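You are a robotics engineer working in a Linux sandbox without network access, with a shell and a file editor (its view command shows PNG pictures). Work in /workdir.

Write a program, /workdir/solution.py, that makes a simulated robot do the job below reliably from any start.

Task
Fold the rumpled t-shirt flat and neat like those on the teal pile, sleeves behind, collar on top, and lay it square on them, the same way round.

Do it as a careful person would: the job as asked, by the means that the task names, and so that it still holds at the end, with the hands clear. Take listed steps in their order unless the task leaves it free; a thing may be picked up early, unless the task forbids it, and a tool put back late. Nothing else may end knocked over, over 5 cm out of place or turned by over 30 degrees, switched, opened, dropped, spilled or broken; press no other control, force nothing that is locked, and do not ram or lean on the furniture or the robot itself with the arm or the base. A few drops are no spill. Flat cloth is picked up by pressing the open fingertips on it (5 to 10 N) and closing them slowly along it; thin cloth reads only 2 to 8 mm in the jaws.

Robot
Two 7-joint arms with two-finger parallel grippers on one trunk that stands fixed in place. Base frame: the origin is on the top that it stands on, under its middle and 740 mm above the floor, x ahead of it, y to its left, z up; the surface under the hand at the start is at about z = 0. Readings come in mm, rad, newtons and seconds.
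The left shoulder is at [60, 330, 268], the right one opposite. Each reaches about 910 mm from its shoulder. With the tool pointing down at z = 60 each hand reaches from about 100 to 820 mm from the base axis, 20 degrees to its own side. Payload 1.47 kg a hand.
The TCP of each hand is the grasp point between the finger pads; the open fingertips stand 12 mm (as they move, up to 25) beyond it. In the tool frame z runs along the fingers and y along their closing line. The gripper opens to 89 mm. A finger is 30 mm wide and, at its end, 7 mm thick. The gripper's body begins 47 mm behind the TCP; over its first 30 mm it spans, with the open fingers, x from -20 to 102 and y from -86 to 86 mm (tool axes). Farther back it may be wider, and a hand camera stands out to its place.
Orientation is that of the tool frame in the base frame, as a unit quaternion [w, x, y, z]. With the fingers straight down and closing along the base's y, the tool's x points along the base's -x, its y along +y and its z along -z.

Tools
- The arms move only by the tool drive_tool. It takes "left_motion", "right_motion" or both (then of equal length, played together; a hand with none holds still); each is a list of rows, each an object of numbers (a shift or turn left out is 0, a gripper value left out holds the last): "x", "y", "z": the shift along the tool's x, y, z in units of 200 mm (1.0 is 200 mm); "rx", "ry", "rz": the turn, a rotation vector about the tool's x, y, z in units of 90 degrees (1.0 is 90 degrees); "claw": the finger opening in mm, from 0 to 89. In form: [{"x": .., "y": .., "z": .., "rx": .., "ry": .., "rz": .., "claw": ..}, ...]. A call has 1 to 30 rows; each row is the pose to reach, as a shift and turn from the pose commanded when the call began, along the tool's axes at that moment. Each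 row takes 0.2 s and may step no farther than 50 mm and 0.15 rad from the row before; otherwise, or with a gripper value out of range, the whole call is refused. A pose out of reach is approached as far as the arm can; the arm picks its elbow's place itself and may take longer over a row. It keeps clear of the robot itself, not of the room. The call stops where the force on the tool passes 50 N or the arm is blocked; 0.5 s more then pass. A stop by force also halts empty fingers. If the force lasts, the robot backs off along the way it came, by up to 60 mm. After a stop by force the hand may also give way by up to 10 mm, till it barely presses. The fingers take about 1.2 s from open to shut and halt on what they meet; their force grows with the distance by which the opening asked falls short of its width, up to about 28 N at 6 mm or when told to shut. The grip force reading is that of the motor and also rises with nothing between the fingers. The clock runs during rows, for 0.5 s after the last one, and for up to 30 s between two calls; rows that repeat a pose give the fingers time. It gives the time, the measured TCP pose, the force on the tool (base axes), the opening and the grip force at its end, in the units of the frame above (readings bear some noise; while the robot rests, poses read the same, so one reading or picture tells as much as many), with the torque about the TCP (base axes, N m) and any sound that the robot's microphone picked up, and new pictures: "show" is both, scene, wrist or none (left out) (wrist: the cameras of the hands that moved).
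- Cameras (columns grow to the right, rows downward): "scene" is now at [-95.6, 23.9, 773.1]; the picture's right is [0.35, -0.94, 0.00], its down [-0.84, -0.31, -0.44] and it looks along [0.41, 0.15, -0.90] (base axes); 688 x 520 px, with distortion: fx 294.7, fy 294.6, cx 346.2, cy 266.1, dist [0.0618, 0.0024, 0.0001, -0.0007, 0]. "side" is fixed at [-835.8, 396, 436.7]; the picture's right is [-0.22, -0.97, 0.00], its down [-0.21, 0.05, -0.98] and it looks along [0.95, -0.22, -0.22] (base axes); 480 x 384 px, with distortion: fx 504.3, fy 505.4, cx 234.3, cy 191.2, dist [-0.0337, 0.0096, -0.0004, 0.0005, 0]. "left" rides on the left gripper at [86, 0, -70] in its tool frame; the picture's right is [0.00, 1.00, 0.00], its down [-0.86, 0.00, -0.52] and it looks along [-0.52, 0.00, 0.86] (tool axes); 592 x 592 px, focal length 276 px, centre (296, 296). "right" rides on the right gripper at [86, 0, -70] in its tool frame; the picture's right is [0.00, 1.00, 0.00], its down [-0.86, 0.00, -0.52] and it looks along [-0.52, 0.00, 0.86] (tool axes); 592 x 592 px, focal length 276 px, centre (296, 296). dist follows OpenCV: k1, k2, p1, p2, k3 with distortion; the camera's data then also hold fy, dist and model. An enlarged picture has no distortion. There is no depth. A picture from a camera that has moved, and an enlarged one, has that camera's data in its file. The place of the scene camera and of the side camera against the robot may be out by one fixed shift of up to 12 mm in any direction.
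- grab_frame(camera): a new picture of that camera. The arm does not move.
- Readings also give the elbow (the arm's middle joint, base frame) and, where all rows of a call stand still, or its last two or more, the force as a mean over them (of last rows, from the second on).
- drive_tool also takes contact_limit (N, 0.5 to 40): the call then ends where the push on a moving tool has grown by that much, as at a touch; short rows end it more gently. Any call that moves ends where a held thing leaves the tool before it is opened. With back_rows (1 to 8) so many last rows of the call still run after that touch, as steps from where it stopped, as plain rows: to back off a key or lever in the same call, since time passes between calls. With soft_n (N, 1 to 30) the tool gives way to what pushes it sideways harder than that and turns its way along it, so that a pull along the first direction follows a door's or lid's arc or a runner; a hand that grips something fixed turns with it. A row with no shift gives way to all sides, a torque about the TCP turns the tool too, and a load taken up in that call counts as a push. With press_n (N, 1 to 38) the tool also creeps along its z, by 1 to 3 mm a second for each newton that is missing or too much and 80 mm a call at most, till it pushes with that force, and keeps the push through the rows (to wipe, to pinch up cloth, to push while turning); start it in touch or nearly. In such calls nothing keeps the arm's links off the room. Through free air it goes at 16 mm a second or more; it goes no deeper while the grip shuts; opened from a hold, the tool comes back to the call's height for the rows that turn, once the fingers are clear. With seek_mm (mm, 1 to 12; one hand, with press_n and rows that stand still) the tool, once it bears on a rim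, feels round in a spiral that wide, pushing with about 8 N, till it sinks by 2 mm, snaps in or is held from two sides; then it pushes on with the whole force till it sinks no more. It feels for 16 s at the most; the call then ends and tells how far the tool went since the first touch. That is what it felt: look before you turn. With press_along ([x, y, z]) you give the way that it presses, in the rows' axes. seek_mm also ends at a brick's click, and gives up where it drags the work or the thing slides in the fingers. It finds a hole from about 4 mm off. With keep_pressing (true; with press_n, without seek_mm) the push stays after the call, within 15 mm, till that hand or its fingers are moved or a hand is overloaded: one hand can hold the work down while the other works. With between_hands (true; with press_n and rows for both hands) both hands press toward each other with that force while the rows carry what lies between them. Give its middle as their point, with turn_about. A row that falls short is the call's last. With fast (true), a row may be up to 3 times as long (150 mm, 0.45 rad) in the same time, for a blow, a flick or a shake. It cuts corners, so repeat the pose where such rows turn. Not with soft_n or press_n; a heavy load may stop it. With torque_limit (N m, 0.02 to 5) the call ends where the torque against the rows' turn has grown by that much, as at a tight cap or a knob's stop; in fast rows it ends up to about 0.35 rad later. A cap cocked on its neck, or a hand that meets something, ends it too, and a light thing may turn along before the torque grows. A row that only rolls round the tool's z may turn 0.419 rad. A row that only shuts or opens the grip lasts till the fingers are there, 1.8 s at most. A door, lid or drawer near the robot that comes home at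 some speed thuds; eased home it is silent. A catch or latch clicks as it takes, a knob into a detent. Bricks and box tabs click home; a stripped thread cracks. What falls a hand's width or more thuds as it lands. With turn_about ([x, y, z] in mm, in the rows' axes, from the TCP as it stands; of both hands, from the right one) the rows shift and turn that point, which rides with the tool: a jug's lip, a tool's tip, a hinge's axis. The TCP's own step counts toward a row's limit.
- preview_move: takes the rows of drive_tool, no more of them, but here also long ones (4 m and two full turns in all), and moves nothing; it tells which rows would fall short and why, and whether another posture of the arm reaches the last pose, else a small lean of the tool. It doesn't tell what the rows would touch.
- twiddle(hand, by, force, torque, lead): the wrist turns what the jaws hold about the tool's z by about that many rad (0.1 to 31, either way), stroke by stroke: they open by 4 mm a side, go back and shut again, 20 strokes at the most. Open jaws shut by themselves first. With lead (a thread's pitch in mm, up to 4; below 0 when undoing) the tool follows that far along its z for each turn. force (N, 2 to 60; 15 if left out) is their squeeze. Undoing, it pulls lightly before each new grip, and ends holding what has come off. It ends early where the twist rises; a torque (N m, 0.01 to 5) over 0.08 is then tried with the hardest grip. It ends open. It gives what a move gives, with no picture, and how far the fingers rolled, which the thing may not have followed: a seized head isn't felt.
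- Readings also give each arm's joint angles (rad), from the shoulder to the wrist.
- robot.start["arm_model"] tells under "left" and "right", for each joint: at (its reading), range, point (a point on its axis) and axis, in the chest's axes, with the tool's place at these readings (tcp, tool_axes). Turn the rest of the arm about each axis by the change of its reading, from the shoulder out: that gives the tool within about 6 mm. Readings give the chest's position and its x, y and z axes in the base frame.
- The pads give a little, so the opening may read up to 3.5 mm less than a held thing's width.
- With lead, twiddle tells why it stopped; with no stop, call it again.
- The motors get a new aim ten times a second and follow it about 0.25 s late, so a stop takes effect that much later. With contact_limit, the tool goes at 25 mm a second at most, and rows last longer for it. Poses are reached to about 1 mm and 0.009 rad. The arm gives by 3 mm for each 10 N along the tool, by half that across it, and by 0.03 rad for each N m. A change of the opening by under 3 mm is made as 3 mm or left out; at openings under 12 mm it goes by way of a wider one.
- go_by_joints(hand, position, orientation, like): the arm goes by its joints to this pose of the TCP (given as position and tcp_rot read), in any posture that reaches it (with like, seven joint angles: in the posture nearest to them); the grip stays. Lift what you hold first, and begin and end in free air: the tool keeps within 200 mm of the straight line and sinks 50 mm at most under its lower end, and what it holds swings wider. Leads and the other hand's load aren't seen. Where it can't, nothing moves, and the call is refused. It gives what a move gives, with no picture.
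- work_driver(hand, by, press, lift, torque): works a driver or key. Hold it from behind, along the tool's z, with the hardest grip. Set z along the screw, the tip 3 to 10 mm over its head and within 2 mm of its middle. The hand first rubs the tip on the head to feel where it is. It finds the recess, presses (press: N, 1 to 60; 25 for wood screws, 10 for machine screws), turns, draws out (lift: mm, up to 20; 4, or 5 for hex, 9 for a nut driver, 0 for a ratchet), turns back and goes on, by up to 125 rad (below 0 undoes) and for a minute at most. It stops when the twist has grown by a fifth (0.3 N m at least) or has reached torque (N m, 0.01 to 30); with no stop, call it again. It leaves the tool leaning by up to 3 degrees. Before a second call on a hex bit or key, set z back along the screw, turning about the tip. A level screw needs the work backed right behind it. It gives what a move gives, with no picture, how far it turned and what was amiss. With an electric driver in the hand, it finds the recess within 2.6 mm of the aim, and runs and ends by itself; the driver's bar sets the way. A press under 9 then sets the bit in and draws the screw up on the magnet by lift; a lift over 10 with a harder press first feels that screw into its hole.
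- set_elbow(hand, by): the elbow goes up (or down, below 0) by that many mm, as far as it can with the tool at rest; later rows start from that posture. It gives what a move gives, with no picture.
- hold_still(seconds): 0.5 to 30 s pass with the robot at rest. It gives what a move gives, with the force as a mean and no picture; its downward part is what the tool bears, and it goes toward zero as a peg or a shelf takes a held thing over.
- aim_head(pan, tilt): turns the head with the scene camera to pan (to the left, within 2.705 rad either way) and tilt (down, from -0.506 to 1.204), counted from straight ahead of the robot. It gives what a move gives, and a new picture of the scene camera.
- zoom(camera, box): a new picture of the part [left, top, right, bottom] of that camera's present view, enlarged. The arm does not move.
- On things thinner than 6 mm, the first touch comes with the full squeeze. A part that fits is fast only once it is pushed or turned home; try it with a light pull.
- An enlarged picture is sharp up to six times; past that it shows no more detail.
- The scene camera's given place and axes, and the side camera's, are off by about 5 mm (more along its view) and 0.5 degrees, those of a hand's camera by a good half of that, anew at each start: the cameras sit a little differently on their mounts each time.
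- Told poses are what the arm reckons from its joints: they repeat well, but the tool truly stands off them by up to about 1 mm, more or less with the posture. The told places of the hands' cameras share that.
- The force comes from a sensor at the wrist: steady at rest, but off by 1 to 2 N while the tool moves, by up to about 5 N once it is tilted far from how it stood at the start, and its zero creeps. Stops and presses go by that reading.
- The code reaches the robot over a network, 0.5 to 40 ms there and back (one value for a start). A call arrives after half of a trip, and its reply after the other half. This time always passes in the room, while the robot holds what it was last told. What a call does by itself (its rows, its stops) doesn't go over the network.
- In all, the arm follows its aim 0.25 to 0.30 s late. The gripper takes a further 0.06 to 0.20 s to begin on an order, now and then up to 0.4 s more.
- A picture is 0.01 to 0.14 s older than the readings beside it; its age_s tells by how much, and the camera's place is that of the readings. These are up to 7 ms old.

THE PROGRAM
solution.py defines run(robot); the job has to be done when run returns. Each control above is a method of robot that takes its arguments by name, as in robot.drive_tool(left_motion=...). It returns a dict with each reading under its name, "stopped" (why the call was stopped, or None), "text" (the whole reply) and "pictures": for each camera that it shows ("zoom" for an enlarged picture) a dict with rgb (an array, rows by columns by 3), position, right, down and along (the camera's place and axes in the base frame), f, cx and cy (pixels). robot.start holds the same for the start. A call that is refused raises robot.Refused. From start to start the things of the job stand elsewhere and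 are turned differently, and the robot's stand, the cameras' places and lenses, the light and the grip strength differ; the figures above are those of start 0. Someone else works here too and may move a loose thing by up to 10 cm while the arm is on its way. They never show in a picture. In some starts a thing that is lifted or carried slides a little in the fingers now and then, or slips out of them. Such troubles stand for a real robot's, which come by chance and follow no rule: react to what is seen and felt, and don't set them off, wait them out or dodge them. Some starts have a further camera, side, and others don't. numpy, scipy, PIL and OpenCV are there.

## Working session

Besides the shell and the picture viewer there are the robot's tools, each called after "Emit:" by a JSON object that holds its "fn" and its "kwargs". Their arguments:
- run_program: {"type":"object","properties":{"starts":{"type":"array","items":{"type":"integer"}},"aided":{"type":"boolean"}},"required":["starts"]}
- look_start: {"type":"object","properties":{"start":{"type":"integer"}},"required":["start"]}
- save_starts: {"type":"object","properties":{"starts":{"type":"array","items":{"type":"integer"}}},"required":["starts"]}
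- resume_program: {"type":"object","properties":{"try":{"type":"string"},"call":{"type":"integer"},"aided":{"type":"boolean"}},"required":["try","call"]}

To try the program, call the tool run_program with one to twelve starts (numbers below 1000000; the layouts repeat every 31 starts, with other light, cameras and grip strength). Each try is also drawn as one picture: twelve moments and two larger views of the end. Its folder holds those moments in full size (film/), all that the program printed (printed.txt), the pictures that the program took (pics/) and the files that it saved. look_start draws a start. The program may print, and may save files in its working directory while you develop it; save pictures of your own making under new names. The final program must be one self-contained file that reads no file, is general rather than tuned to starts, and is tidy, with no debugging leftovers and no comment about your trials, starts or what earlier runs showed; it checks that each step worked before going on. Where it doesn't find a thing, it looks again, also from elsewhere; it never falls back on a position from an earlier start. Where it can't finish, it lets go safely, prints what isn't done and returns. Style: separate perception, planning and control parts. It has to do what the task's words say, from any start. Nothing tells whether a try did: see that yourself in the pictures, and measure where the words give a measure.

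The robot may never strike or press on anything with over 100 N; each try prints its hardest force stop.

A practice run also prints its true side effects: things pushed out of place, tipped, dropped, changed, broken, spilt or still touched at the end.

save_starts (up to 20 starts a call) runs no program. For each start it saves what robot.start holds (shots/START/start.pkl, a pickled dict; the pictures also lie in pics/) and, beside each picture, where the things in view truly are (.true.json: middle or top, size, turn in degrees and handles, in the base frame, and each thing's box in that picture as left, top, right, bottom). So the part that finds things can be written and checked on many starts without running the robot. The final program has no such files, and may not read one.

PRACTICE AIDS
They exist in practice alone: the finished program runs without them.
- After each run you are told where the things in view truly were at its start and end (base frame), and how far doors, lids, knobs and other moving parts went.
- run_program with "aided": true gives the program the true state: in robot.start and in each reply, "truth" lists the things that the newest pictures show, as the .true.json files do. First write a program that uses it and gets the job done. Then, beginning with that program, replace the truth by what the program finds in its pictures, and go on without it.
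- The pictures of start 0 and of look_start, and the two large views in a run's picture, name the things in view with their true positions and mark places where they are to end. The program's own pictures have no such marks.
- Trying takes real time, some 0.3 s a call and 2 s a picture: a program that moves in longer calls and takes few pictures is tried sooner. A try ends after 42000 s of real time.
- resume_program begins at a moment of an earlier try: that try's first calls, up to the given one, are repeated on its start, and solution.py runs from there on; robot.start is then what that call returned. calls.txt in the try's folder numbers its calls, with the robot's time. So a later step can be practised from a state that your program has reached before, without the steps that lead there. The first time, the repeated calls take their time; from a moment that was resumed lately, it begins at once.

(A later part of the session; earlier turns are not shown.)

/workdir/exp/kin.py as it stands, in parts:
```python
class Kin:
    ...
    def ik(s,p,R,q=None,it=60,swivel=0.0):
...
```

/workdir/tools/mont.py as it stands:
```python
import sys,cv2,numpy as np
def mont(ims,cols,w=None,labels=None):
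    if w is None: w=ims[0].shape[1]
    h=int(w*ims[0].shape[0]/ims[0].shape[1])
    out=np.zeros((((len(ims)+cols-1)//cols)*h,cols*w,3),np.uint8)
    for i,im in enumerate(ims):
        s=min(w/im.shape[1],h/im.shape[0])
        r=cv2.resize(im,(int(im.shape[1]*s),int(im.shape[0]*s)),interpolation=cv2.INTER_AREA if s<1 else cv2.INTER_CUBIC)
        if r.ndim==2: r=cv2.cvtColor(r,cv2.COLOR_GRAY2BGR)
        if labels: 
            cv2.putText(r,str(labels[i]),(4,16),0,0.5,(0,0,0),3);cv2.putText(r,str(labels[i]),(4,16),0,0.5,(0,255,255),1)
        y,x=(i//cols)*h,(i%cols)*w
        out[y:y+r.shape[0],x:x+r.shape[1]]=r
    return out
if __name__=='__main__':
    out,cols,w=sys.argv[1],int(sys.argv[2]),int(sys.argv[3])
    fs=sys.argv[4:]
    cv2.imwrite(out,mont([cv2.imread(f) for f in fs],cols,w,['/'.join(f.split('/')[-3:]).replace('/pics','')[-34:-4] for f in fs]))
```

```bash
cd /workdir; cat dev/plan1.py dev/cover.py dev/whyfail.py dev/runmock.py; cat sim/mock.py
```

```text
import sys,pickle,time,os; os.environ['OMP_NUM_THREADS']='1'; sys.path[:0]=['/workdir/dev','/workdir/sim']
import glob; exec(''.join(open(f).read() for f in sorted(glob.glob('/workdir/src/*.py'))))
from feas import pile as truepile
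from mock import EDGE,YMID
st=pickle.load(open('/workdir/shots/0/start.pkl','rb')); PS=Postures(st)
def planner(L):
    c,yaw=truepile(L); table=(GRID[...,0]<EDGE[L])&(abs(GRID[...,1]-YMID[L])<600)
    return Planner(PS,table,Frame(c[:2],wrap(yaw+90)))
def why(route,hands=HANDS):
    r,m=fill_in(route,hands); out=[]
    O={(h,f):PS.options(h,r,f) for h in hands for f in(0,1)}
    print('marks',m)
    for k,v in O.items(): print(k,[len(o[0]) for o in v])
    for fl in(0,1):
        for fr in(0,1):
            a,b=O['left',fl],O['right',fr]
            print(fl,fr,[int(mutual_gaps(x[5],y[5]).max()) if len(x[0]) and len(y[0]) else None for x,y in zip(a,b)], PS.leans({'left':a,'right':b},None)[0] if all(len(o[0]) for o in a+b) else '')
if __name__=='__main__':
  for L in map(int,sys.argv[1:]):
    P=planner(L); print(L,P.pile,P.sides)
    body, sleeves = rectangle((-170, 170), (-120, 120)), rectangle((-255, 255), (-70, 70))
    for site in itertools.islice(P.sites(np.r_[body, sleeves], (90, 75, 105, 60, 120)), 6):
        for sense in(1,-1):
            t=time.time(); l=zigzag(site, sense, 0, 250, HALVING, (-30, 0, 30)); a=PS.plan(l,HANDS,PS.rest); b=P.stack(Frame(site.origin, site.heading + 90 * sense))
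            print(site.origin.round(),site.heading,sense,bool(a),bool(b),round(time.time()-t,1))
import sys; sys.path.insert(0,'/workdir/dev'); from plan1 import *
for L in range(int(sys.argv[1]),31,2):
    P=planner(L); out=[]
    for sense in(1,-1):
        t=time.time(); l=next(P.halvings(250,sense),None) if P.sides else None
        out.append((l and (l[-3].centre.round().tolist(),l[-3].heading),round(time.time()-t)))
    print(L,P.pile.origin,round(P.pile.heading),[h[0]+str(s) for h,s in P.sides],out,flush=True)
import sys; sys.path.insert(0,'/workdir/dev'); from plan1 import *
def reason(route):
    r,m=fill_in(route,HANDS); O={(h,f):PS.options(h,r,f) for h in HANDS for f in(0,1)}
    def name(k): return str(np.searchsorted(m,k))+('' if k in m else '-')
    bad={k:[name(i) for i,o in enumerate(v) if not len(o[0])] for k,v in O.items()}
    for h in HANDS:
        if bad[h,0] and bad[h,1]: return f'{h[0]}:'+'/'.join(','.join(dict.fromkeys(bad[h,f])) for f in(0,1))
    out=[]
    for fl in(0,1):
        for fr in(0,1):
            if bad['left',fl] or bad['right',fr]: continue
            g=[mutual_gaps(x[5],y[5]).max() for x,y in zip(O['left',fl],O['right',fr])]
            if min(g)<SAFE_GAP: out.append(f'{fl}{fr}gap{min(g):.0f}@{name(int(np.argmin(g)))}'); continue
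            c=PS.lean_costs({'left':O['left',fl],'right':O['right',fr]},None)
            if not cheapest_leans(c)[1]: out.append(f'{fl}{fr}dp'); continue
            out.append(f'{fl}{fr}track')
    p=PS.plan(route,HANDS,PS.rest)
    if p: return 'OK' if all(PS.swings(e,PS.rest) is not None for e in(p.first,p.last)) else 'swing'
    return ' '.join(out)
for L in map(int,sys.argv[1:]):
    P=planner(L); print('L',L,P.pile,P.sides,EDGE[L])
    body, sleeves = rectangle((-170, 170), (-120, 120)), rectangle((-255, 255), (-70, 70))
    for site in itertools.islice(P.sites(np.r_[body, sleeves], (90, 75, 105, 60, 120)), 7):
        for sense in(1,-1):
            pack=Frame(site.origin, site.heading + 90 * sense); out=[reason(zigzag(site, sense, 0, 250, HALVING, 0))]
            for hand,side in P.sides:
                pinch = Stop(raised(pack.world((np.mean(SIDE_PINCHES), side * SIDE_LINE)), 0), uncrossed(pack.heading + 90 - 90 * SIDE[hand]), np.ptp(SIDE_PINCHES), **UPRIGHT)
                above = replace(pinch, centre=pinch.centre + (0, 0, 170), gap=240); pick = [above] + [replace(pinch, centre=pinch.centre + (0, 0, z)) for z in (70, 15)]
                landing=P.stacking(hand,side); hover=landing[0]; lift=replace(hover, centre=raised(pinch.centre, 330), heading=pinch.heading)
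                out.append(f'[{hand[0]}{side} {pinch.heading:.0f}>{hover.heading:.0f}] '+reason(pick+[lift]+landing))
            print(' ',site.origin.round(),site.heading,sense,' | '.join(out))
import sys,os,time,subprocess,traceback; os.environ['OMP_NUM_THREADS']='1'; sys.path[:0]=['/workdir/sim']
from mock import *; import ctl
def load(extra=()):
    import types,glob
    m=types.ModuleType('prog'); sys.modules['prog']=m
    src=''.join(open(f).read() for f in sorted(glob.glob('/workdir/src/*.py'))+list(extra))
    open(f'/tmp/prog{os.getpid()}.py','w').write(src); exec(compile(src,f'/tmp/prog{os.getpid()}.py','exec'),m.__dict__); return m
if __name__=='__main__':
    start=int(sys.argv[1]); kw=eval('dict('+(sys.argv[2] if len(sys.argv)>2 else '')+')')
    P=load(['/workdir/dev/overlay.py']); P.ROUNDS=kw.pop('rounds',8); P.DEV['cheat']=kw.pop('cheat',False)
    P.PILE_OUTLINE=[(99,0),(103,30),(114,56),(100,94),(-114,94),(-114,0)]; P.NECK_OUTLINE=[(0,0),(4,30),(15,56),(-17,146)]; P.NECK_TO_PRINT=133
    m=Mock(start,aided=True,**{'lg':13,**kw}); m.check=lambda:None; d=f'/tmp/mock{start}'; os.system(f'rm -rf {d}; mkdir {d}'); P.DEV['dir']=d; P.DEV['hook']=lambda tag:m.shot(tag)
    _l=P.Job.options
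    def options(self,shirt): m.shot('look',True); return _l(self,shirt)
    P.Job.options=options
    try: P.run(m)
    except BaseException: traceback.print_exc()
    m.shot('end',True); print(m.score()); m.save(f'/workdir/view/m{start}.png',8,250)
"""Local stand-in for the robot: own cloth model, own kinematics, crude pictures."""
import numpy as np, cv2, pickle, json, sys, os, copy
from scipy.spatial.transform import Rotation as Rot
sys.path[:0]=['/workdir/sim','/workdir/tools']
from cloth import Cloth
from geo import project
from mont import mont
_g={}; exec(open('/workdir/exp/lib0.py').read(),_g); exec(open('/workdir/exp/kin.py').read(),_g)
Kin,q2R,R2q,Rz,Ry,V=[_g[k] for k in('Kin','q2R','R2q','Rz','Ry','V')]
HANDS=('left','right')
EDGE={**{i:500 for i in range(31)},**{i:650 for i in(0,1,7,19,26)},**{i:450 for i in(3,4,5,6,12,14,18,22)},21:480,20:400}
YMID={**{i:-150 for i in range(31)},0:180,1:0,2:100,3:-50,4:50,7:60,8:-200,9:-200,11:190,13:190,15:-200,18:-170,19:-60,20:180,22:-100,23:-200,26:170,28:10,30:190,5:-90,6:-100,10:-100,12:-150,14:-150,16:-100,17:-100,21:-120,24:-100,25:-100,27:-150,29:-120}
class Refused(Exception): pass
def tipz(w): return np.interp(w,[0,40,60,89],[25,24,21,12])
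def rv(R): return cv2.Rodrigues(R)[0].ravel()
def vr(w): return cv2.Rodrigues(np.asarray(w,float))[0]
def segdist(a,b,c,d):
    t=np.linspace(0,1,9)[:,None]; return np.linalg.norm((a+(b-a)*t)[:,None]-(c+(d-c)*t)[None],axis=2).min()
class Hand: pass
class Mock:
    Refused=Refused
    def __init__(s,start=0,film=None,aided=False,state=None,slips=0,**ck):
        s.rng=np.random.default_rng(start); L=s.L=start%31; s.aided=aided; s.slips=slips
        st=pickle.load(open(f'/workdir/shots/{L}/start.pkl','rb')); s.st=st
        tr=json.load(open(f'/workdir/shots/{L}/pics/000_scene.true.json'))['things']
        for c in ('left','right','side'):
            f=f'/workdir/shots/{L}/pics/000_{c}.true.json'
            if os.path.exists(f): tr+=json.load(open(f))['things']
        pl=[t for t in tr if t['name'].startswith('folded')]; pl=max(pl,key=lambda t:t['centre'][2]) if pl else dict(centre=[130,500,31],yaw=90)
        s.pile=V(*pl['centre'][:2],0); s.pileR=Rz(pl['yaw']); s.sh0=[t for t in tr if t['name']=='teal t-shirt'][0]
        s.edge=EDGE[L]; s.ymid=YMID[L]; s.c=Cloth(**ck); s.c.K[10]=s.edge; s.t=0.; s.still=0; s.head=list(st['head pan, tilt']); s.h={}; s.warned=set()
        for h in HANDS:
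            H=s.h[h]=Hand(); H.k=Kin(st,h); H.q=np.array(st[h+'_joint angles']); H.p,H.R=H.k.fk(H.q)[:2]; H.cp,H.cR=H.p.copy(),H.R.copy()
            H.w=H.wt=88.8; H.weff=88.8; H.held=None; H.trap=None; H.wstop=0; H.F=np.zeros(3); H.press=False; H.lift=0.; H.name=h
        s.film=[]; s.filmdt=film; s.nextf=0; s.tag=''; s.calls=0; s.lost=None
        if state is None: s.crumple()
        else: s.c.X[:]=state(s.c) if callable(state) else state; s.c.P[:]=s.c.X
        s.t=0.; s.start=s.reply(cams=('scene','left','right')); s.start['arm_model']=st['arm_model']
    def crumple(s):
        c=s.c; f=f'/workdir/sim/cache/cr{int(s.rng.integers(12))}_{c.n}.npy'; os.makedirs('/workdir/sim/cache',exist_ok=True)
        if not os.path.exists(f):
            e=c.K[10]; c.K[10]=1e4; i=c.at(s.rng.uniform(-120,120),s.rng.uniform(60,330)); c.W[i]=0
            if s.rng.random()<.5: c.X[:,0]*=-1; c.P[:]=c.X
            for u,n in((V(0,0,250),170),(V(*s.rng.normal(0,40,2),-250),150)):
                c.U[i,:3]=u*c.dt
                for k in range(n): c.run(20)
            c.W[:]=1
            for k in range(200): c.run(20)
            np.save(f,c.X); c.K[10]=e
        X=np.load(f); X[:,:2]-=X[:,:2].mean(0); X[:,:3]=X[:,:3]@Rz(s.rng.uniform(0,360)).T; X[:,:2]+=s.sh0['centre'][:2]
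        for k in range(60):
            d=(X[:,:3]-s.pile)@s.pileR
            if not((abs(d[:,0])<98)&(abs(d[:,1])<118)).any() and X[:,0].max()<s.edge: break
            X[:,1]+=4*np.sign(s.sh0['centre'][1]-s.pile[1]); X[:,0]-=4*(X[:,0].max()>=s.edge)
        c.X[:]=X; c.P[:]=X
    def warn(s,key,msg):
        if (key,s.calls) not in s.warned: s.warned.add((key,s.calls)); print(f'   MOCK t={s.t:.1f} {msg}')
    def ground(s,p):
        d=(p-s.pile)@s.pileR
        return 42. if abs(d[0])<97 and abs(d[1])<117 else (0. if p[0]<s.edge else -500.)
    def box(s,k,c0,c1,R,half,mu,r):
        B=s.c.BX[8*k:8*k+8]; B[0,:3]=c0; B[1:4,:3]=R.T; B[4,:3]=half; B[5,:3]=(c1-c0)/20; B[6,:3]=[(np.linalg.norm(half)+r+1)**2,mu,r]
    def tick(s,goal):
        c=s.c; X=c.X[:,:3]; k=1; act=False; s.box(0,s.pile+V(0,0,10),s.pile+V(0,0,10),s.pileR,V(89,109,26),0.6,8.0)
        for h,H in s.h.items():
            p0,R0,w0,e0=H.p,H.R,H.w,H.weff; gp,gR=goal.get(h,(H.cp,H.cR))
            H.w=w0+np.clip(max(H.wt,H.wstop)-w0,-.75,.75)
            H.ap=getattr(H,'ap',p0); H.ap=H.ap+(gp-H.ap)*0.09; H.R=R0@vr(rv(R0.T@gR)*0.09); H.p=H.ap.copy(); R=H.R
            tips=[H.p+R@V(x,y*(H.w/2+3.5),tipz(H.w)) for x in(-15,15) for y in(-1,1)]
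            gap=min(t[2]-s.ground(t)-3 for t in tips)
            if H.press: H.lift+=np.clip(-gap-H.lift,-.25,5)
            else: H.lift=max(0,-gap) if H.lift>=0 else min(H.lift,-gap) if False else max(0,-gap)
            H.p=H.p+V(0,0,H.lift); H.F=V(0,0,7. if H.press else max(0,-gap)*3.3); gap+=H.lift
            if H.F[2]>25: s.warn(h+'F',f'{h} presses {H.F[2]:.0f} N')
            if np.abs(X-H.p).max(1).min()>110 and H.held is None: H.weff=H.w; H.trap=None; continue
            if np.abs(H.p-p0).max()>.01 or np.abs(R-R0).max()>1e-4 or H.w!=w0: act=True
            Lc=(X-p0)@R0; tz=tipz(w0)
            if H.held is not None:
                if H.w>=H.wa and H.w>w0 or (H.w==H.wt and H.w>12 and H.w>H.wstop+1): s.drop(H)
                else:
                    f=np.clip(H.w/H.wa,.55,1); H.weff=H.wa*f; c.U[H.held,:3]=((H.loc*[1,f,1])@R.T+H.p-X[H.held])/20
            else:
                H.weff=H.w; closing=H.w<w0 and H.wt<20
                if H.trap is not None and (gap>5 or not closing): c.W[H.trap]=1; H.trap=None
                if gap<5 and H.trap is None and (closing or H.w==w0):
                    H.trap=np.nonzero((abs(Lc[:,0])<17)&(abs(abs(Lc[:,1])-w0/2-3.5)<5)&(Lc[:,2]>tz-14)&(Lc[:,2]<tz+25)&(c.W>0))[0]; c.W[H.trap]=0; H.ts=np.sign(Lc[H.trap,1])
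                if H.trap is not None:
                    u=(H.p-p0)+H.ts[:,None]*R[:,1]*(H.w-w0)/2; u[:,2]=0; c.U[H.trap,:3]=u/20
                if closing:
                    m=(abs(Lc[:,0])<17)&(abs(Lc[:,1])<w0/2+1)&(Lc[:,2]>-28)&(Lc[:,2]<tz+1+3*(gap<5))
                    if gap<5: c.P[m&(c.W>0),2]-=np.maximum(0,1-(Lc[m&(c.W>0),1]/(w0/2))**2).astype(np.float32)*0.03
                    if m.sum()>1:
                        q=Lc[m][:,[0,2]]; col=(np.linalg.norm(q[:,None]-q[None],axis=2)<3.6).sum(1); n=np.percentile(col,90)
                        if H.w<=n*5.0+5:
                            if H.trap is not None: c.W[H.trap]=1; m[H.trap]=True; H.trap=None
                            H.held=np.nonzero(m)[0]; H.loc=Lc[H.held]; H.wa=H.w; H.wstop=min(1.3+0.13*m.sum(),H.w); c.W[H.held]=0; c.U[H.held]=0
            for y in(-1,1):
                cut=0 if gap>14 else 0
                top=-30; a=p0+R0@V(0,y*(e0/2+3.5),(tz+top)/2); b=H.p+R@V(0,y*(H.weff/2+3.5),(tipz(H.w)+top)/2)
                s.box(k,a,b,R,V(14,2.5,(tipz(H.w)-top)/2-1),0.4,3.2); k+=1
            s.box(k,p0+R0@V(0,0,-100),H.p+R@V(0,0,-100),R,V(16,50,55),0.3,6.); k+=1
        c.nb=k; A,B=s.h['left'],s.h['right']
        if A.held is not None and B.held is not None and round(s.t*100)%5==0: s.tension=s.pull(A,B)
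        if A.held is not None and B.held is not None:
            T=getattr(s,'tension',0); u=(B.p-A.p)/np.linalg.norm(B.p-A.p); A.F=A.F+u*T; B.F=B.F-u*T
            if T>24: s.warn('slip','overstretched, slips'); s.drop(A); s.lost='left'; s.tension=0
        else: s.tension=0
        for H in (A,B):
            if H.held is not None and H.p[2]>120 and s.slips and s.rng.random()<s.slips*0.01: s.warn('slip',H.name+' slips by chance'); s.drop(H); s.lost=H.name
        if act or s.still<25:
            X0=X.copy(); c.run(20); s.still=0 if act or np.percentile(np.abs(X-X0).max(1),99)>0.04 else s.still+1
        s.t+=0.01
        if s.filmdt and s.t>=s.nextf and s.still<25: s.nextf=s.t+s.filmdt; s.shot()
    def pull(s,A,B):
        c=s.c; best=0
        a,b=c.R[A.held,:2][:,None],c.R[B.held,:2][None]; g=np.linalg.norm(a-b,axis=2)
        for sx in(-1,1):
            pit=np.array([163*sx,247.])
            for u,v in((a,b),(b,a)):
                via=(u[...,0]*sx>170)&((pit-u)[...,0]*(v-u)[...,1]*sx>(pit-u)[...,1]*(v-u)[...,0]*sx)&(v[...,1]<240)
                g=np.where(via,np.linalg.norm(u-pit,axis=2)+np.linalg.norm(v-pit,axis=2),g)
        d=np.linalg.norm(c.X[A.held,:3][:,None]-c.X[B.held,:3][None],axis=2)
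        return max(0,np.percentile(d-g,97))*0.8
    def drop(s,H): s.c.W[H.held]=1; H.held=None; H.wstop=0; s.still=0
    def links(s,H):
        p,R,P,A=H.k.fk(H.q); w=H.p-H.R[:,2]*150
        return [(V(*P[0][:2],0),P[0],55),(P[0],P[2],48),(P[2],P[3],48),(P[3],P[4],42),(P[4],P[6],42),(w,H.p-H.R[:,2]*95,42),(H.p+H.R@V(0,-35,-75),H.p+H.R@V(0,35,-75),28),(H.p+H.R@V(60,0,-100),H.p+H.R@V(88,0,-80),16),(H.p+H.R@V(-45,0,-130),H.p+H.R@V(-45,0,-100),20)]
    def check(s):
        Ls={h:s.links(H) for h,H in s.h.items()}
        d=min(segdist(a[0],a[1],b[0],b[1])-a[2]-b[2] for a in Ls['left'] for b in Ls['right'])
        if d<5: s.warn('arms',f'arms too near {d:.0f}')
        for h,H in s.h.items():
            x=min(l[1][0] for l in Ls[h][1:3])
            if s.edge<600 and x<-85: s.warn(h+'elbow',f'{h} elbow back {x:.0f}')
            d=min(segdist(a[0],a[1],V(0,0,0),V(-150,0,780))-a[2]-25 for a in Ls[h][2:])
            if d<5: s.warn(h+'pole',f'{h} near pole {d:.0f}')
            d=min(segdist(a[0],a[1],*Ls[h][0][:2])-a[2]-55 for a in Ls[h][4:])
            if d<5: s.warn(h+'base',f'{h} near own base {d:.0f}')
            for l in Ls[h][4:]:
                for e in l[:2]:
                    if e[2]-l[2]<s.ground(e): s.warn(h+'low',f'{h} body on ground at {e.round()}')
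                    if s.edge>600 and e[0]+l[2]>(590 if e[2]<330 else 640): s.warn(h+'wall',f'{h} at wall {e.round()}')
    def solve(s,H,p,R,note=None):
        q,e=H.k.ik(p,R,H.q,it=25,swivel=H.q[2]*0.9)
        if e>2 and note is not None: note.append(f'{H.name} hand out of reach by {e:.0f}'); s.warn(H.name+'reach',f'{H.name} out of reach {e:.0f} at {p.round()} q={q.round(2)}')
        H.q=q; return (p,R) if e<=2 else H.k.fk(q)[:2]
    def glide(s,goal,n):
        a={h:(s.h[h].cp,s.h[h].cR,rv(s.h[h].cR.T@goal[h][1])) for h in goal}
        for i in range(1,n+1):
            for h in goal: s.h[h].cp=a[h][0]+(goal[h][0]-a[h][0])*i/n; s.h[h].cR=a[h][1]@vr(a[h][2]*i/n)
            s.tick({})
    def drive_tool(s,left_motion=None,right_motion=None,show='none',press_n=None,contact_limit=None,fast=False):
        s.calls+=1; M={h:m for h,m in zip(HANDS,(left_motion,right_motion)) if m}; n={len(m) for m in M.values()}
        if len(n)!=1 or not 0<min(n)<=30: raise Refused('row counts')
        json.dumps(M); G={}; note=[]; stopped=None; s.lost=None; f=3 if fast else 1
        for h,m in M.items():
            H=s.h[h]; G[h]=[]; pp,pR=H.cp,H.cR
            for i,r in enumerate(m):
                p=H.cp+H.cR@V(*[r.get(k,0) for k in'xyz'])*200; R=H.cR@vr(V(*[r.get(k,0) for k in('rx','ry','rz')])*np.pi/2); w=rv(pR.T@R)
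                roll=np.linalg.norm(p-pp)<.5 and np.hypot(w[0],w[1])<.005
                if np.linalg.norm(p-pp)>50.01*f or np.linalg.norm(w)>(0.419 if roll else 0.1501)*f or not 0<=r.get('claw',0)<=89: raise Refused(f'row {i+1} steps farther than a row can')
                G[h].append((p,R,r.get('claw'),np.linalg.norm(p-pp)<.01 and np.linalg.norm(w)<1e-4,np.linalg.norm(p-pp))); pp,pR=p,R
            H.press=bool(press_n)
        for i in range(min(n)):
            goal={}; k=20; F0={h:s.h[h].F.copy() for h in G}
            for h in G:
                H=s.h[h]; p,R,cl,only,d=G[h][i]; q0=H.q; goal[h]=s.solve(H,p,R,note); k=max(k,int(np.abs(H.q-q0).max()/0.012),int(d/.25) if contact_limit else 0)
                if cl is not None:
                    H.wt=cl
                    if only: k=max(k,min(180,int(abs(max(cl,H.wstop)-H.w)/.75)+15))
            s.glide(goal,k); s.check()
            if s.lost: stopped=f'stopped in row {i+1} ({s.lost} hand): the held thing left the tool'; break
            if contact_limit and any(np.linalg.norm(s.h[h].F)>contact_limit for h in G): stopped='stopped: contact limit'; break
        for _ in range(50): s.tick({})
        for h in G:
            H=s.h[h]
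            if H.press: H.press=False; H.cp=H.p-V(0,0,2); H.ap=H.cp.copy()
        r=s.reply(cams={'scene':['scene'],'wrist':list(M),'both':['scene',*M]}.get(show,())); r['stopped']=stopped; r['text']='\n'.join(note); return r
    def go_by_joints(s,hand,position,orientation,like=None):
        s.calls+=1; H=s.h[hand]; q,e=H.k.ik(V(*position),q2R(orientation),like,swivel=like[2] if like else 0)
        if e>2: raise Refused('no posture')
        q0=H.q; n=int(np.abs(q-q0).max()/0.22)+2
        for i in range(1,n+1): H.q=q0+(q-q0)*i/n; s.glide({hand:H.k.fk(H.q)[:2]},20); s.check()
        for _ in range(50): s.tick({})
        return s.reply()
    def hold_still(s,seconds):
        for _ in range(int(seconds*100)): s.tick({})
        return s.reply()
    def aim_head(s,pan,tilt):
        if abs(pan)>2.705 or not -.506<=tilt<=1.204: raise Refused('head')
        s.head=[pan,tilt]; s.hold_still(0.7); return s.reply(cams=['scene'])
    def grab_frame(s,camera): return s.reply(cams=[camera])
    def zoom(s,camera,box):
        c=s.cam(camera); k=688/(box[2]-box[0]); c.pop('dist',None); c.update(f=c['f']*k,cx=(c['cx']-box[0])*k,cy=(c['cy']-box[1])*k,size=(688,int((box[3]-box[1])*k))); c.pop('fy',None)
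        r=s.reply(); r['pictures']={'zoom':s.render(c)}; return r
    def cam(s,n):
        if n=='scene':
            c={k:v for k,v in s.st['pictures']['scene'].items() if k!='rgb'}; R=Rz(np.degrees(s.head[0]))@Ry(np.degrees(s.head[1]))
            c.update(position=V(-160,0,857.2)+R@V(105.8,0,25.1),right=-R[:,1],down=-R[:,2],along=R[:,0],size=(688,520)); c.pop('dist',None); c['dist']=[0,0,0,0,0]; return c
        H=s.h[n]; a=np.radians(31.2)
        return dict(position=H.p+H.R@V(86,0,-70),right=H.R[:,1],down=H.R@V(-np.cos(a),0,-np.sin(a)),along=H.R@V(-np.sin(a),0,np.cos(a)),f=276.,cx=296.,cy=296.,size=(592,592),own=n)
    def reply(s,cams=()):
        r={'stopped':None,'text':'','t':round(s.t,1),'chest position':s.st['chest position'],'chest axes':s.st['chest axes'],'head pan, tilt':list(s.head)}
        for h,H in s.h.items():
            r.update({h+'_position':H.p.round(1).tolist(),h+'_tcp_rot':R2q(H.R),h+'_contact_force':(H.F+s.rng.normal(0,.25,3)).round(1).tolist(),h+'_opening':round(float(H.w),1),h+'_finger_force':0.,h+'_joint angles':H.q.round(3).tolist(),h+'_elbow':H.k.fk(H.q)[2][3].round(1).tolist()})
        r['pictures']={n:s.render(s.cam(n)) for n in cams}
        if s.aided and cams: r['truth']=[s.truth()]
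        return r
    def pt(s,a,l): return s.c.X[s.c.at(a,l),:3].astype(float)
    def truth(s):
        X=s.c.X[:,:3]
        return dict(name='teal t-shirt',centre=X.mean(0).round().tolist(),own_corners=[s.pt(*p).round().tolist() for p in((-160,0),(160,0),(263,297),(-263,297))],neck=s.pt(0,397).round().tolist(),top_z=round(float(X[:,2].max())),lies_open=0)
    def render(s,cam,debug=False):
        W,Hh=cam.pop('size'); own=cam.pop('own',None); c=s.c; o=np.array(cam['position'],float); al=np.array(cam['along'])
        u,v=np.meshgrid((np.arange(0,W,2,dtype=np.float32)+1-cam['cx'])/cam['f'],(np.arange(0,Hh,2,dtype=np.float32)+1-cam['cy'])/cam['f'])
        d=[u*cam['right'][i]+v*cam['down'][i]+al[i] for i in range(3)]; t=np.where(d[2]<-1e-3,-o[2]/np.minimum(d[2],-1e-3),1e5); x,y=o[0]+t*d[0],o[1]+t*d[1]
        im=np.empty(u.shape+(3,),np.uint8); im[:]=(128,124,112); on=(x<s.edge)&(x>s.edge-700); im[on&(y>s.ymid)]=(95,120,85); im[on&(y<=s.ymid)]=(110,110,110)
        m=on&(abs(y-s.ymid)<600); im[m]=(1+.08*np.sin(x[m]/9))[:,None]*[150,110,60]; im=cv2.resize(im,(W,Hh))
        X=c.X[:,:3].astype(float); T=c.tri; N=np.cross(X[T[:,1]]-X[T[:,0]],X[T[:,2]]-X[T[:,0]]); N/=np.linalg.norm(N,axis=1)[:,None]+1e-9; ctr=X[T].mean(1)
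        front=((o-ctr)*N).sum(1)>0; N*=np.where(front,1,-1)[:,None]; r=c.R[T].mean(1); col=np.tile(V(22,112,115),(len(T),1))
        if debug: col[~front]=(60,90,170); col[abs(r[:,0])>165]+=(110,30,0); col[r[:,1]<10]=(240,240,240); col[(r[:,1]>375)&(abs(r[:,0])<60)]=(230,60,60)
        col[front&(np.hypot(r[:,0],r[:,1]-272)<29)]=(215,175,45); col[front&(abs(r[:,0])<12)&(abs(r[:,1]-230)<14)]=(205,205,200)
        col*=(0.72+0.28*(N@V(-.4,.3,.87)))[:,None]
        if debug: col*=(0.75+0.25*np.clip(ctr[:,2]/30,0,1.3))[:,None]
        polys=[X[T]]; cols=[col]; dep=[(ctr-o)@al]
        def quads(Q,colr,bias=0):
            Q=np.array(Q,float)
            for ix in([0,1,2],[0,2,3]): polys.append(Q[:,ix]); cols.append(np.broadcast_to(np.array(colr,float),(len(Q),3))); dep.append((Q.mean(1)-o)@al+bias)
        def cuboid(p,R,h,colr):
            sg=np.array([(-1,-1),(1,-1),(1,1),(-1,1)]); quads([(np.insert(sg,k,e,axis=1)*h)@R.T+p for k in range(3) for e in(-1,1)],colr)
        gx,gy=np.meshgrid(np.linspace(-94.5,94.5,22),np.linspace(-114.5,114.5,26),indexing='ij'); gy=gy-np.clip(1-(gx/56)**2,0,1)*15*(gy>100)*(gy-100)/14.5-np.clip(abs(gx)-56,0,99)*.36*(gy>100)*(gy-100)/14.5
        for z in(8,20,31,42):
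            G=np.stack([-gx,-gy,np.full_like(gx,z)],-1)*[-1,-1,1]@s.pileR.T+s.pile; Q=np.stack([G[:-1,:-1],G[1:,:-1],G[1:,1:],G[:-1,1:]],2).reshape(-1,4,3); l=(Q.mean(1)-s.pile)@s.pileR
            cc=np.tile(V(20,100,103)*(1 if z==42 else .6),(len(Q),1)); cc[np.hypot(l[:,0],l[:,1]+25)<29]=(200,165,40); cc[(abs(l[:,0])<12)&(abs(l[:,1]+67)<14)]=(195,195,190)
            k=(z==42)|(abs(l[:,0])>75)|(abs(l[:,1])>85); quads(Q[k],cc[k],6)
        balls=[]
        for h,H in s.h.items():
            for y in(-1,1):
                cuboid(H.p+H.R@V(0,y*(H.w/2+3.5),(tipz(H.w)-25)/2),H.R,V(13,3.5,(tipz(H.w)+25)/2),(25,25,25))
                balls+=[(H.p+H.R@(V(0,y*(H.w/2+9),-20)*(1-f)+V(0,y*35,-55)*f),10,(25,25,25)) for f in np.linspace(0,1,5)]
            if own==h: cuboid(H.p+H.R@V(0,0,-75),H.R,V(20,55,20),(170,165,160))
            for i,(a,b,r) in enumerate(s.links(H)):
                if (own==h and i>4) or (debug and i<5): continue
                balls+=[(a+(b-a)*f,r*(.4 if debug else 1),(25,25,25) if i>6 else (215,215,220)) for f in np.linspace(0,1,int(np.linalg.norm(b-a)/18)+2)]
        balls+=[(V(-140*f,0,730*f),16,(50,55,70)) for f in np.linspace(0,1,40)]*(not debug)+[(V(x,0,70),30,(25,25,30)) for x in(0,25,50)]
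        Pq=np.concatenate(polys); cols=np.clip(np.concatenate(cols),0,255).tolist(); dep=np.concatenate(dep); uv=project(cam,Pq)-.5; ok=(((Pq-o)@al).min(1)>15)&(abs(uv).max((1,2))<4000); uv=np.round(np.clip(uv,-5000,5000)*8).astype(np.int32)
        bp=np.array([b[0] for b in balls]); bd=(bp-o)@al; bu=project(cam,bp); n=len(dep); ok=np.r_[ok,(bd>np.array([b[1] for b in balls])*1.2)&(abs(bu).max(1)<3000)]; alld=np.r_[dep,bd]
        for i in np.argsort(-alld):
            if not ok[i]: continue
            if i<n: cv2.fillConvexPoly(im,uv[i],cols[i],8,3)
            else: b=balls[i-n]; cv2.circle(im,(int(bu[i-n][0]),int(bu[i-n][1])),int(cam['f']*b[1]/bd[i-n]),b[2],-1)
        cam={k:(np.asarray(v).tolist() if isinstance(v,np.ndarray) else v) for k,v in cam.items()}; cam['rgb']=im
        if not debug: cam['rgb']=cv2.add(cv2.GaussianBlur(im,(3,3),0.6),s.rng.integers(0,5,im.shape,dtype=np.uint8))
        return cam
    def view(s,eye,at,f=520,size=(400,330)):
        al=(at-eye)/np.linalg.norm(at-eye); r=np.cross(al,V(0,0,1)); r/=np.linalg.norm(r)
        return s.render(dict(position=eye,right=r,down=np.cross(al,r),along=al,f=f,cx=size[0]/2,cy=size[1]/2,size=size),True)['rgb'][...,::-1].copy()
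    def shot(s,tag=None,top=False):
        X=s.c.X[:,:3]; m=(X.min(0)+X.max(0)).astype(float)/2; e=max(330,np.ptp(X,axis=0).max()*1.15)
        s.film.append((s.view(m+(V(-1,0,1500) if top else V(*getattr(s,'eye',(-900,-800,800)))),m,f=330*1480/e),f'{s.t:.1f} {tag or s.tag}'))
    def save(s,path,cols=5,w=400): cv2.imwrite(path,mont([f[0] for f in s.film],cols,w,[f[1] for f in s.film]))
    def score(s):
        X=s.c.X[:,:3].astype(float); d=(X-s.pile)@s.pileR; lo,hi=d.min(0),d.max(0); n=(s.pt(0,397)-s.pile)@s.pileR
        return dict(x=(round(lo[0]+94.5),round(hi[0]-94.5)),y=(round(lo[1]+114.5),round(hi[1]-114.5)),z=(round(lo[2]),round(hi[2])),neck=n.round().tolist())
```

View /workdir/start0/pics/000_scene.png

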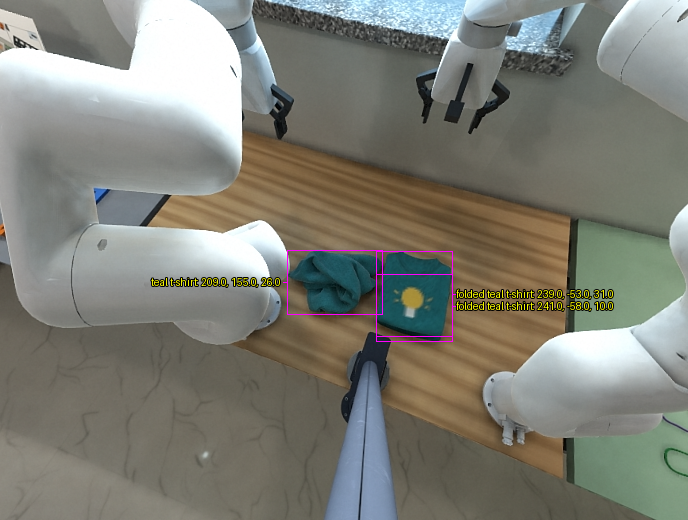

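```bash
cd /workdir; cat exp/kin.py; cat sim/ctl.py | head -80; cat dev/feas.py
```

```text
class Kin:
    def __init__(s,start,h):
        m=start['arm_model'][h]; s.h=h
        o=np.array(start['chest position'],float)
        s.at=np.array(m['at']); s.lim=np.array(m['range'])
        s.pt=np.array(m['point'])+o; s.ax=np.array(m['axis'],float); s.ax/=np.linalg.norm(s.ax,axis=1)[:,None]
        s.tcp=np.array(m['tcp'])+o; u,_,vt=np.linalg.svd(np.array(m['tool_axes'],float).T); s.R0=u@vt
        s.sh=s.pt[0]; s.sg=np.sign(s.ax[0][2])
    def fk(s,q):
        R=np.eye(3); t=np.zeros(3); P=[];A=[]
        for i in range(7):
            p=R@s.pt[i]+t; a=R@s.ax[i]; P.append(p);A.append(a)
            Ri=cv2.Rodrigues(a*(q[i]-s.at[i]))[0]
            R=Ri@R; t=Ri@(t-p)+p
        return R@s.tcp+t,R@s.R0,np.array(P),np.array(A)
    def ik(s,p,R,q=None,it=60,swivel=0.0):
        if q is None:
            d=p-s.sh; az=np.arctan2(d[1],d[0])
            q=np.array([az*s.sg,-0.2,0,1.9,0,1.4,0.])
            best=None
            for q7 in (-2,0,2):
                q[6]=q7; e=np.linalg.norm(s.fk(q)[1]-R)
                if best is None or e<best[0]: best=(e,q7)
            q[6]=best[1]
        q=np.array(q,float)
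        for _ in range(it):
            pp,RR,P,A=s.fk(q)
            e=np.r_[(p-pp)/300,cv2.Rodrigues(R@RR.T)[0].ravel(),0.05*(swivel-q[2])]
            J=np.vstack([np.cross(A,pp-P).T/300,A.T,0.05*np.eye(7)[2]])
            dq=np.linalg.solve(J.T@J+1e-4*np.eye(7),J.T@e)
            dq*=min(1,0.4/max(np.abs(dq).max(),1e-9))
            q=np.clip(q+dq,s.lim[:,0]+.03,s.lim[:,1]-.03)
            if np.abs(dq).max()<1e-4: break
        pp,RR,P,A=s.fk(q)
        return q,np.linalg.norm(p-pp)+300*np.linalg.norm(cv2.Rodrigues(R@RR.T)[0])
def goj(b,h,p,R):
    if not hasattr(b,'kin'): b.kin={k:Kin(b.r.start,k) for k in HANDS} if 'arm_model' in b.r.start else {k:Kin(MODEL,k) for k in HANDS}
    q,e=b.kin[h].ik(np.array(p,float),R)
    if e>1: print('ik err',h,p,e)
    return b.upd(b.r.go_by_joints(hand=h,position=[float(x) for x in p],orientation=R2q(R),like=[float(x) for x in q]))
def shirt(rep):
    for x in rep.get('truth') or []:
        if x['name']=='teal t-shirt': return x
MODEL= {'arm_model': {'left': {'at': [-0.96237, -0.2906, 0.48258, 1.94691, 0.13439, 1.45438, 2.62847], 'range': [[-3.05433, 3.05433], [-2.02458, 2.05949], [-3.05433, 3.05433], [-0.05236, 3.15905], [-3.05433, 3.05433], [-1.65806, 3.10669], [-3.05433, 3.05433]], 'point': [[60.0, 330.0, 0.0], [60.0, 330.0, 0.0], [12.0, 261.1, 280.7], [57.5, 283.7, 294.1], [366.7, 446.0, 330.7], [366.7, 446.0, 330.7], [433.0, 483.3, 233.7]], 'axis': [[0.0, 0.0, -1.0], [-0.8206, 0.5715, 0.0], [0.1638, 0.2352, -0.9581], [-0.4727, 0.8711, 0.133], [-0.8655, -0.4873, 0.1158], [-0.4907, 0.8714, -0.0001], [-0.0003, -0.0001, 1.0]], 'slides': [False, False, False, False, False, False, False], 'tcp': [433.0, 483.3, 83.9], 'tool_axes': [[-1.0, 0.0003, -0.0003], [0.0003, 1.0, 0.0001], [0.0003, 0.0001, -1.0]]}, 'right': {'at': [0.75643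, 0.0356, 0.07575, 1.70955, -0.00279, 1.39609, -2.30907], 'range': [[-3.05433, 3.05433], [-2.02458, 2.05949], [-3.05433, 3.05433], [-0.05236, 3.15905], [-3.05433, 3.05433], [-1.65806, 3.10669], [-3.05433, 3.05433]], 'point': [[60.0, -330.0, 0.0], [60.0, -330.0, 0.0], [67.6, -322.8, 292.9], [102.9, -284.1, 291.0], [339.1, -24.8, 308.0], [339.1, -24.8, 308.0], [390.3, 31.5, 211.0]], 'axis': [[0.0, 0.0, 1.0], [-0.6863, 0.7273, 0.0], [0.0259, 0.0244, 0.9994], [-0.7394, 0.6733, 0.0027], [0.6628, 0.7285, -0.1733], [-0.7397, 0.6729, -0.0001], [0.0004, 0.0003, -1.0]], 'slides': [False, False, False, False, False, False, False], 'tcp': [390.3, 31.5, 61.2], 'tool_axes': [[-1.0, -0.0001, -0.0004], [-0.0001, 1.0, 0.0003], [0.0004, 0.0003, -1.0]]}}, 'chest position': [0.0, 0.0, 268.1]}
import numpy as np, cv2
exec(open('/workdir/exp/lib0.py').read()); exec(open('/workdir/exp/kin.py').read())
SG={'left':1,'right':-1}; OTHER={'left':'right','right':'left'}
def unit(v): v=np.asarray(v,float); return v/max(np.linalg.norm(v),1e-9)
def P3(p,z): return V(p[0],p[1],z)
def ori(yaw,lean=(0,0)):
    l=np.array(lean,float); n=np.linalg.norm(l)
    return (rot([l[1],-l[0],0],n) if n>1e-6 else np.eye(3))@down(yaw)
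def azim(h,p): return np.degrees(np.arctan2(p[1]-330*SG[h],p[0]-60))
def pick_yaw(h,p,c,away=None,margin=16):
    az=azim(h,p); a=np.degrees(np.arctan2(c[1],c[0]))-90; best=None
    for k in range(-2,5):
        y=a+180*k; yc=np.clip(y,az+margin,az+360-margin); cost=abs(y-az-180)/180+abs(y-yc)/8
        if away is not None: cost-=1.5*down(y)[:2,0]@unit(away[:2])
        if best is None or cost<best[0]: best=(cost,yc)
    return best[1]
def reach_lean(h,p):
    d=np.array(p[:2])-V(60,330*SG[h]); r=np.linalg.norm(d)
    if r<255: return -d/r*min(35,np.degrees((255-r)/200))
    if r>690: return d/r*min(50,np.degrees((r-690)/170))
    return V(0,0)
class Ctl(Bot):
    def __init__(s,robot): super().__init__(robot); s.kin={k:Kin(robot.start,k) for k in HANDS}
    def par(s,h):
        R=s.R(h); z=R[:,2]; lean=unit(z[:2])*np.degrees(np.arccos(np.clip(-z[2],-1,1))); x=(ori(0,lean)@down(0).T).T@R[:,0]
        y=np.degrees(np.arctan2(-x[1],-x[0])); az=azim(h,s.pos(h)); return np.array([az+(y-az)%360,*lean])
    def jgo(s,h,p,yaw,lean=(0,0)): goj(s,h,p,ori(yaw,lean))
    def mv(s,step=48,turn=8.0,**kw):
        goals={h:(kw[h] if isinstance(kw[h],list) else [kw[h]]) for h in HANDS if kw.get(h) is not None}
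        for h in HANDS: kw.pop(h,None)
        cur={h:(s.pos(h),s.par(h)) for h in goals}; out={h:[] for h in goals}
        for k in range(max(len(g) for g in goals.values())):
            n=1; seg={}
            for h,g in goals.items():
                w=g[k] if k<len(g) else {}
                p=np.array(w.get('p',cur[h][0]),float); a=np.array([w.get('yaw',cur[h][1][0]),*w.get('lean',cur[h][1][1:])],float)
                n=max(n,w.get('n',1),int(np.ceil(np.linalg.norm(p-cur[h][0])/w.get('step',step))),int(np.ceil((abs(a[0]-cur[h][1][0])**2+np.sum((a[1:]-cur[h][1][1:])**2))**.5/turn*1.05))); seg[h]=(p,a,w.get('claw'))
            for h,(p,a,c) in seg.items():
                for i in range(1,n+1):
                    ai=cur[h][1]+(a-cur[h][1])*i/n
                    out[h].append((cur[h][0]+(p-cur[h][0])*i/n,ori(ai[0],ai[1:]),c))
                cur[h]=(p,a)
        return s.play(out,**kw)
    def pinch(s,pts,cs,w=40,z0=0,above=80,yaws=None,leans=None):
        hs=list(pts); g={}
        for h in hs:
            p=V(*pts[h][:2],0); cur=s.pos(h); ln=(leans or {}).get(h,reach_lean(h,p))
            y=(yaws or {}).get(h) or pick_yaw(h,p,cs[h],p[:2]-pts[OTHER[h]][:2] if len(hs)==2 else None); z=ori(y,ln)[:,2]
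            tip=p+V(0,0,z0+3+15*np.sin(np.radians(np.linalg.norm(ln))))-z*24
            g[h]=[dict(p=V(cur[0],cur[1],max(cur[2],above+30))),dict(p=tip+V(0,0,above),yaw=y,lean=ln,claw=w),dict(p=tip+V(0,0,4),step=35)]
        s.mv(**g)
        rows=[{'claw':float(w)}]*2+[{'claw':float(c)} for c in (w*.75,w*.5,w*.25,0)]
        s.upd(s.r.drive_tool(**{h+'_motion':rows for h in hs},press_n=7))
    def release(s,hs,w=40,up=80):
        s.claw(hs,w); s.mv(**{h:dict(p=s.pos(h)+V(0,0,up)) for h in hs})
def flat(centre,heading,face_up):
    def f(c):
        X=c.R.copy(); X[:,1]-=206; X[:,0]*=1 if face_up else -1; X[:,:3]=X[:,:3]@Rz(heading-90).T+V(*centre,2); return X
    return f
def foldmap(X,ax,pos,sgn,zc):
    # bend everything beyond pos (direction sgn) round a roll whose axis is at height zc (below the cloth)
    d=(X[:,ax]-pos)*sgn; m=d>0; r=X[m,2]-zc; r0=np.median(r); th=np.minimum(d[m]/r0,np.pi)
    X[m,ax]=pos+sgn*(r*np.sin(th)-np.maximum(d[m]-np.pi*r0,0)); X[m,2]=zc+r*np.cos(th)
def pack(centre,heading,kind,top=215,half=88):
    def f(c):
        X=c.R.copy().astype(float); X[:,2]=0
        if kind=='a': foldmap(X,1,412-top,-1,-3.5)
        if kind!='half':
            z=X[:,2].min(); foldmap(X,0,half,1,z-3.5); m=c.R[:,0]<0; Y=X[m]; foldmap(Y,0,-half+3,-1,z-6.7); X[m]=Y
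        if kind in('b','half'): foldmap(X,1,412-top,-1,X[:,2].min()-3.5)
        X[:,1]-=297 if kind!='strip' else 206; X[:,2]-=X[:,2].min(); X[:,:3]=X[:,:3]@Rz(heading-90).T+V(*centre,2); return X
    return f
import sys,pickle,json,os,time; from arm import *
sys.path.append('/workdir/sim'); from mock import EDGE
st=pickle.load(open('/workdir/shots/0/start.pkl','rb')); ARM={h:Arm(st,h) for h in HANDS}
def pile(L):
    tr=[]
    for c in ('scene','left','right','side'):
        f=f'/workdir/shots/{L}/pics/000_{c}.true.json'
        if os.path.exists(f): tr+=json.load(open(f))['things']
    pl=[t for t in tr if t['name'].startswith('folded')]
    p=max(pl,key=lambda t:t['centre'][2]) if pl else dict(centre=[130,500,31],yaw=90)
    return vec(*p['centre'][:2],0),p['yaw']
KEYS=[(90,375),(-108,185),(0,105),(100,8)]
def plan(c,yaw,collar_hand,side,rolls=range(-60,61,15),pitches=(-15,0,15),us=(60,-78)):
    u=turn([0,0,1],yaw)[:,1]; v=vec(-u[1],u[0],0); v*=np.sign(v[1])*side
    C=[(r,p) for r in rolls for p in pitches]; D={}
    for h in HANDS:
        for flip in(0,180):
            y=np.degrees(np.arctan2(u[1],u[0])); y+=180*(u[0]>0)+flip
            R=np.array([tool(y,*k) for k in C]*len(KEYS)); P=np.repeat([c+u*us[h!=collar_hand]+v*a+vec(0,0,42+z) for a,z in KEYS],len(C),0)-R[:,:,2]*22
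            q,e=ARM[h].ik(P,R); B=ARM[h].balls(q); g=np.where(e<1,own_gap(ARM[h],B),-200); g=np.where(B[:,6:17,0].min(1)<-95,np.minimum(g,-50),g)
            D[h,flip]=(B.reshape(len(KEYS),len(C),-1,3),g.reshape(len(KEYS),-1))
    best=None
    for fl in(0,180):
        for fr in(0,180):
            out=[]
            for k in range(len(KEYS)):
                (B1,g1),(B2,g2)=D['left',fl],D['right',fr]; G=np.minimum(pair_gap(B1[k],B2[k]),np.minimum(g1[k][:,None],g2[k]))
                pen=np.array([abs(r)*.1+abs(p)*.4 for r,p in C]); i,j=np.unravel_index(np.argmax(np.minimum(G,45)-pen[:,None]-pen),G.shape); out.append((round(G[i,j]),C[i],C[j]))
            sc=min(o[0] for o in out)
            if best is None or sc>best[0]: best=(sc,fl,fr,out)
    return best
if __name__=='__main__':
  for L in range(31):
    c,yaw=pile(L); t=time.time(); res={(ch,sd):plan(c,yaw,ch,sd) for ch in HANDS for sd in(1,-1)}; b=max(res,key=lambda k:res[k][0])
    print(L,c[:2],round(yaw),{k[0][0]+'LR'[k[1]<0]:v[0] for k,v in res.items()},res[b][1:])
```

```bash
cd /workdir; python - <<'E'
s=open('sim/mock.py').read()
if 'def set_elbow' not in s:
    s=s.replace("    def hold_still(s,seconds):","""    def set_elbow(s,hand,by):
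        H=s.h[hand]; H.q=H.k.ik(H.cp,H.cR,H.q,swivel=0)[0]; return s.hold_still(1)
    def hold_still(s,seconds):""")
open('sim/mock.py','w').write(s)
E
(timeout 560 python dev/runmock.py 1 "rounds=2,cheat=True,state=ctl.flat((330,150),180,True)" 2>&1 | tail -60)
```

```text
Traceback (most recent call last):
  File "/workdir/dev/runmock.py", line 16, in <module>
    try: P.run(m)
         ~~~~~^^^
  File "/tmp/prog4390.py", line 1178, in run
    job.finish()
    ~~~~~~~~~~^^
  File "/tmp/prog4390.py", line 1167, in finish
    if self.advance():
       ~~~~~~~~~~~~^^
  File "/tmp/prog4390.py", line 1148, in advance
    self.survey()
    ~~~~~~~~~~~^^
  File "/tmp/prog4390.py", line 1061, in survey
    for picture in self.sweep():
                   ~~~~~~~~~~^^
  File "/tmp/prog4390.py", line 1053, in sweep
    yield self.look(place)
          ~~~~~~~~~^^^^^^^
  File "/tmp/prog4390.py", line 1226, in look
    p = _look(self, place); pile = self.planner and self.planner.pile
  File "/tmp/prog4390.py", line 1045, in look
    self.body.assume(joints)
    ~~~~~~~~~~~~~~~~^^^^^^^^
  File "/tmp/prog4390.py", line 979, in assume
    swings = self.postures.swings(self.joints(), joints)
  File "/tmp/prog4390.py", line 690, in swings
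    way = self.swing(HANDS[i], postures[i][state[i]], postures[i][target],
  File "/tmp/prog4390.py", line 673, in swing
    for way in (arm.straightened(start, goal), np.linspace(start, goal, 4)):
                ~~~~~~~~~~~~~~~~^^^^^^^^^^^^^
  File "/tmp/prog4390.py", line 441, in straightened
    return [a, b] if miss[0] > 3 else self.straightened(a, q[0]) + self.straightened(q[0], b)[1:]
                                      ~~~~~~~~~~~~~~~~~^^^^^^^^^
  File "/tmp/prog4390.py", line 441, in straightened
    return [a, b] if miss[0] > 3 else self.straightened(a, q[0]) + self.straightened(q[0], b)[1:]
                                      ~~~~~~~~~~~~~~~~~^^^^^^^^^
  File "/tmp/prog4390.py", line 441, in straightened
    return [a, b] if miss[0] > 3 else self.straightened(a, q[0]) + self.straightened(q[0], b)[1:]
                                      ~~~~~~~~~~~~~~~~~^^^^^^^^^
  File "/tmp/prog4390.py", line 440, in straightened
    q, miss = self.solve(between[None], tool[1:2], (a + b)[None] / 2, 10, True)
              ~~~~~~~~~~^^^^^^^^^^^^^^^^^^^^^^^^^^^^^^^^^^^^^^^^^^^^^^^^^^^^^^^
  File "/tmp/prog4390.py", line 408, in solve
    at, axes, points, joints = self.forward(q)
                               ~~~~~~~~~~~~^^^
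  File "/tmp/prog4390.py", line 391, in forward
    turn, shift = np.broadcast_to(np.eye(3), (len(q), 3, 3)), np.zeros((len(q), 3))
                  ~~~~~~~~~~~~~~~^^^^^^^^^^^^^^^^^^^^^^^^^^^
RecursionError: maximum recursion depth exceeded
{'x': (-544, -221), 'y': (-37, 149), 'z': (2, 2), 'neck': [-386.0, -134.0, 2.0]}
```

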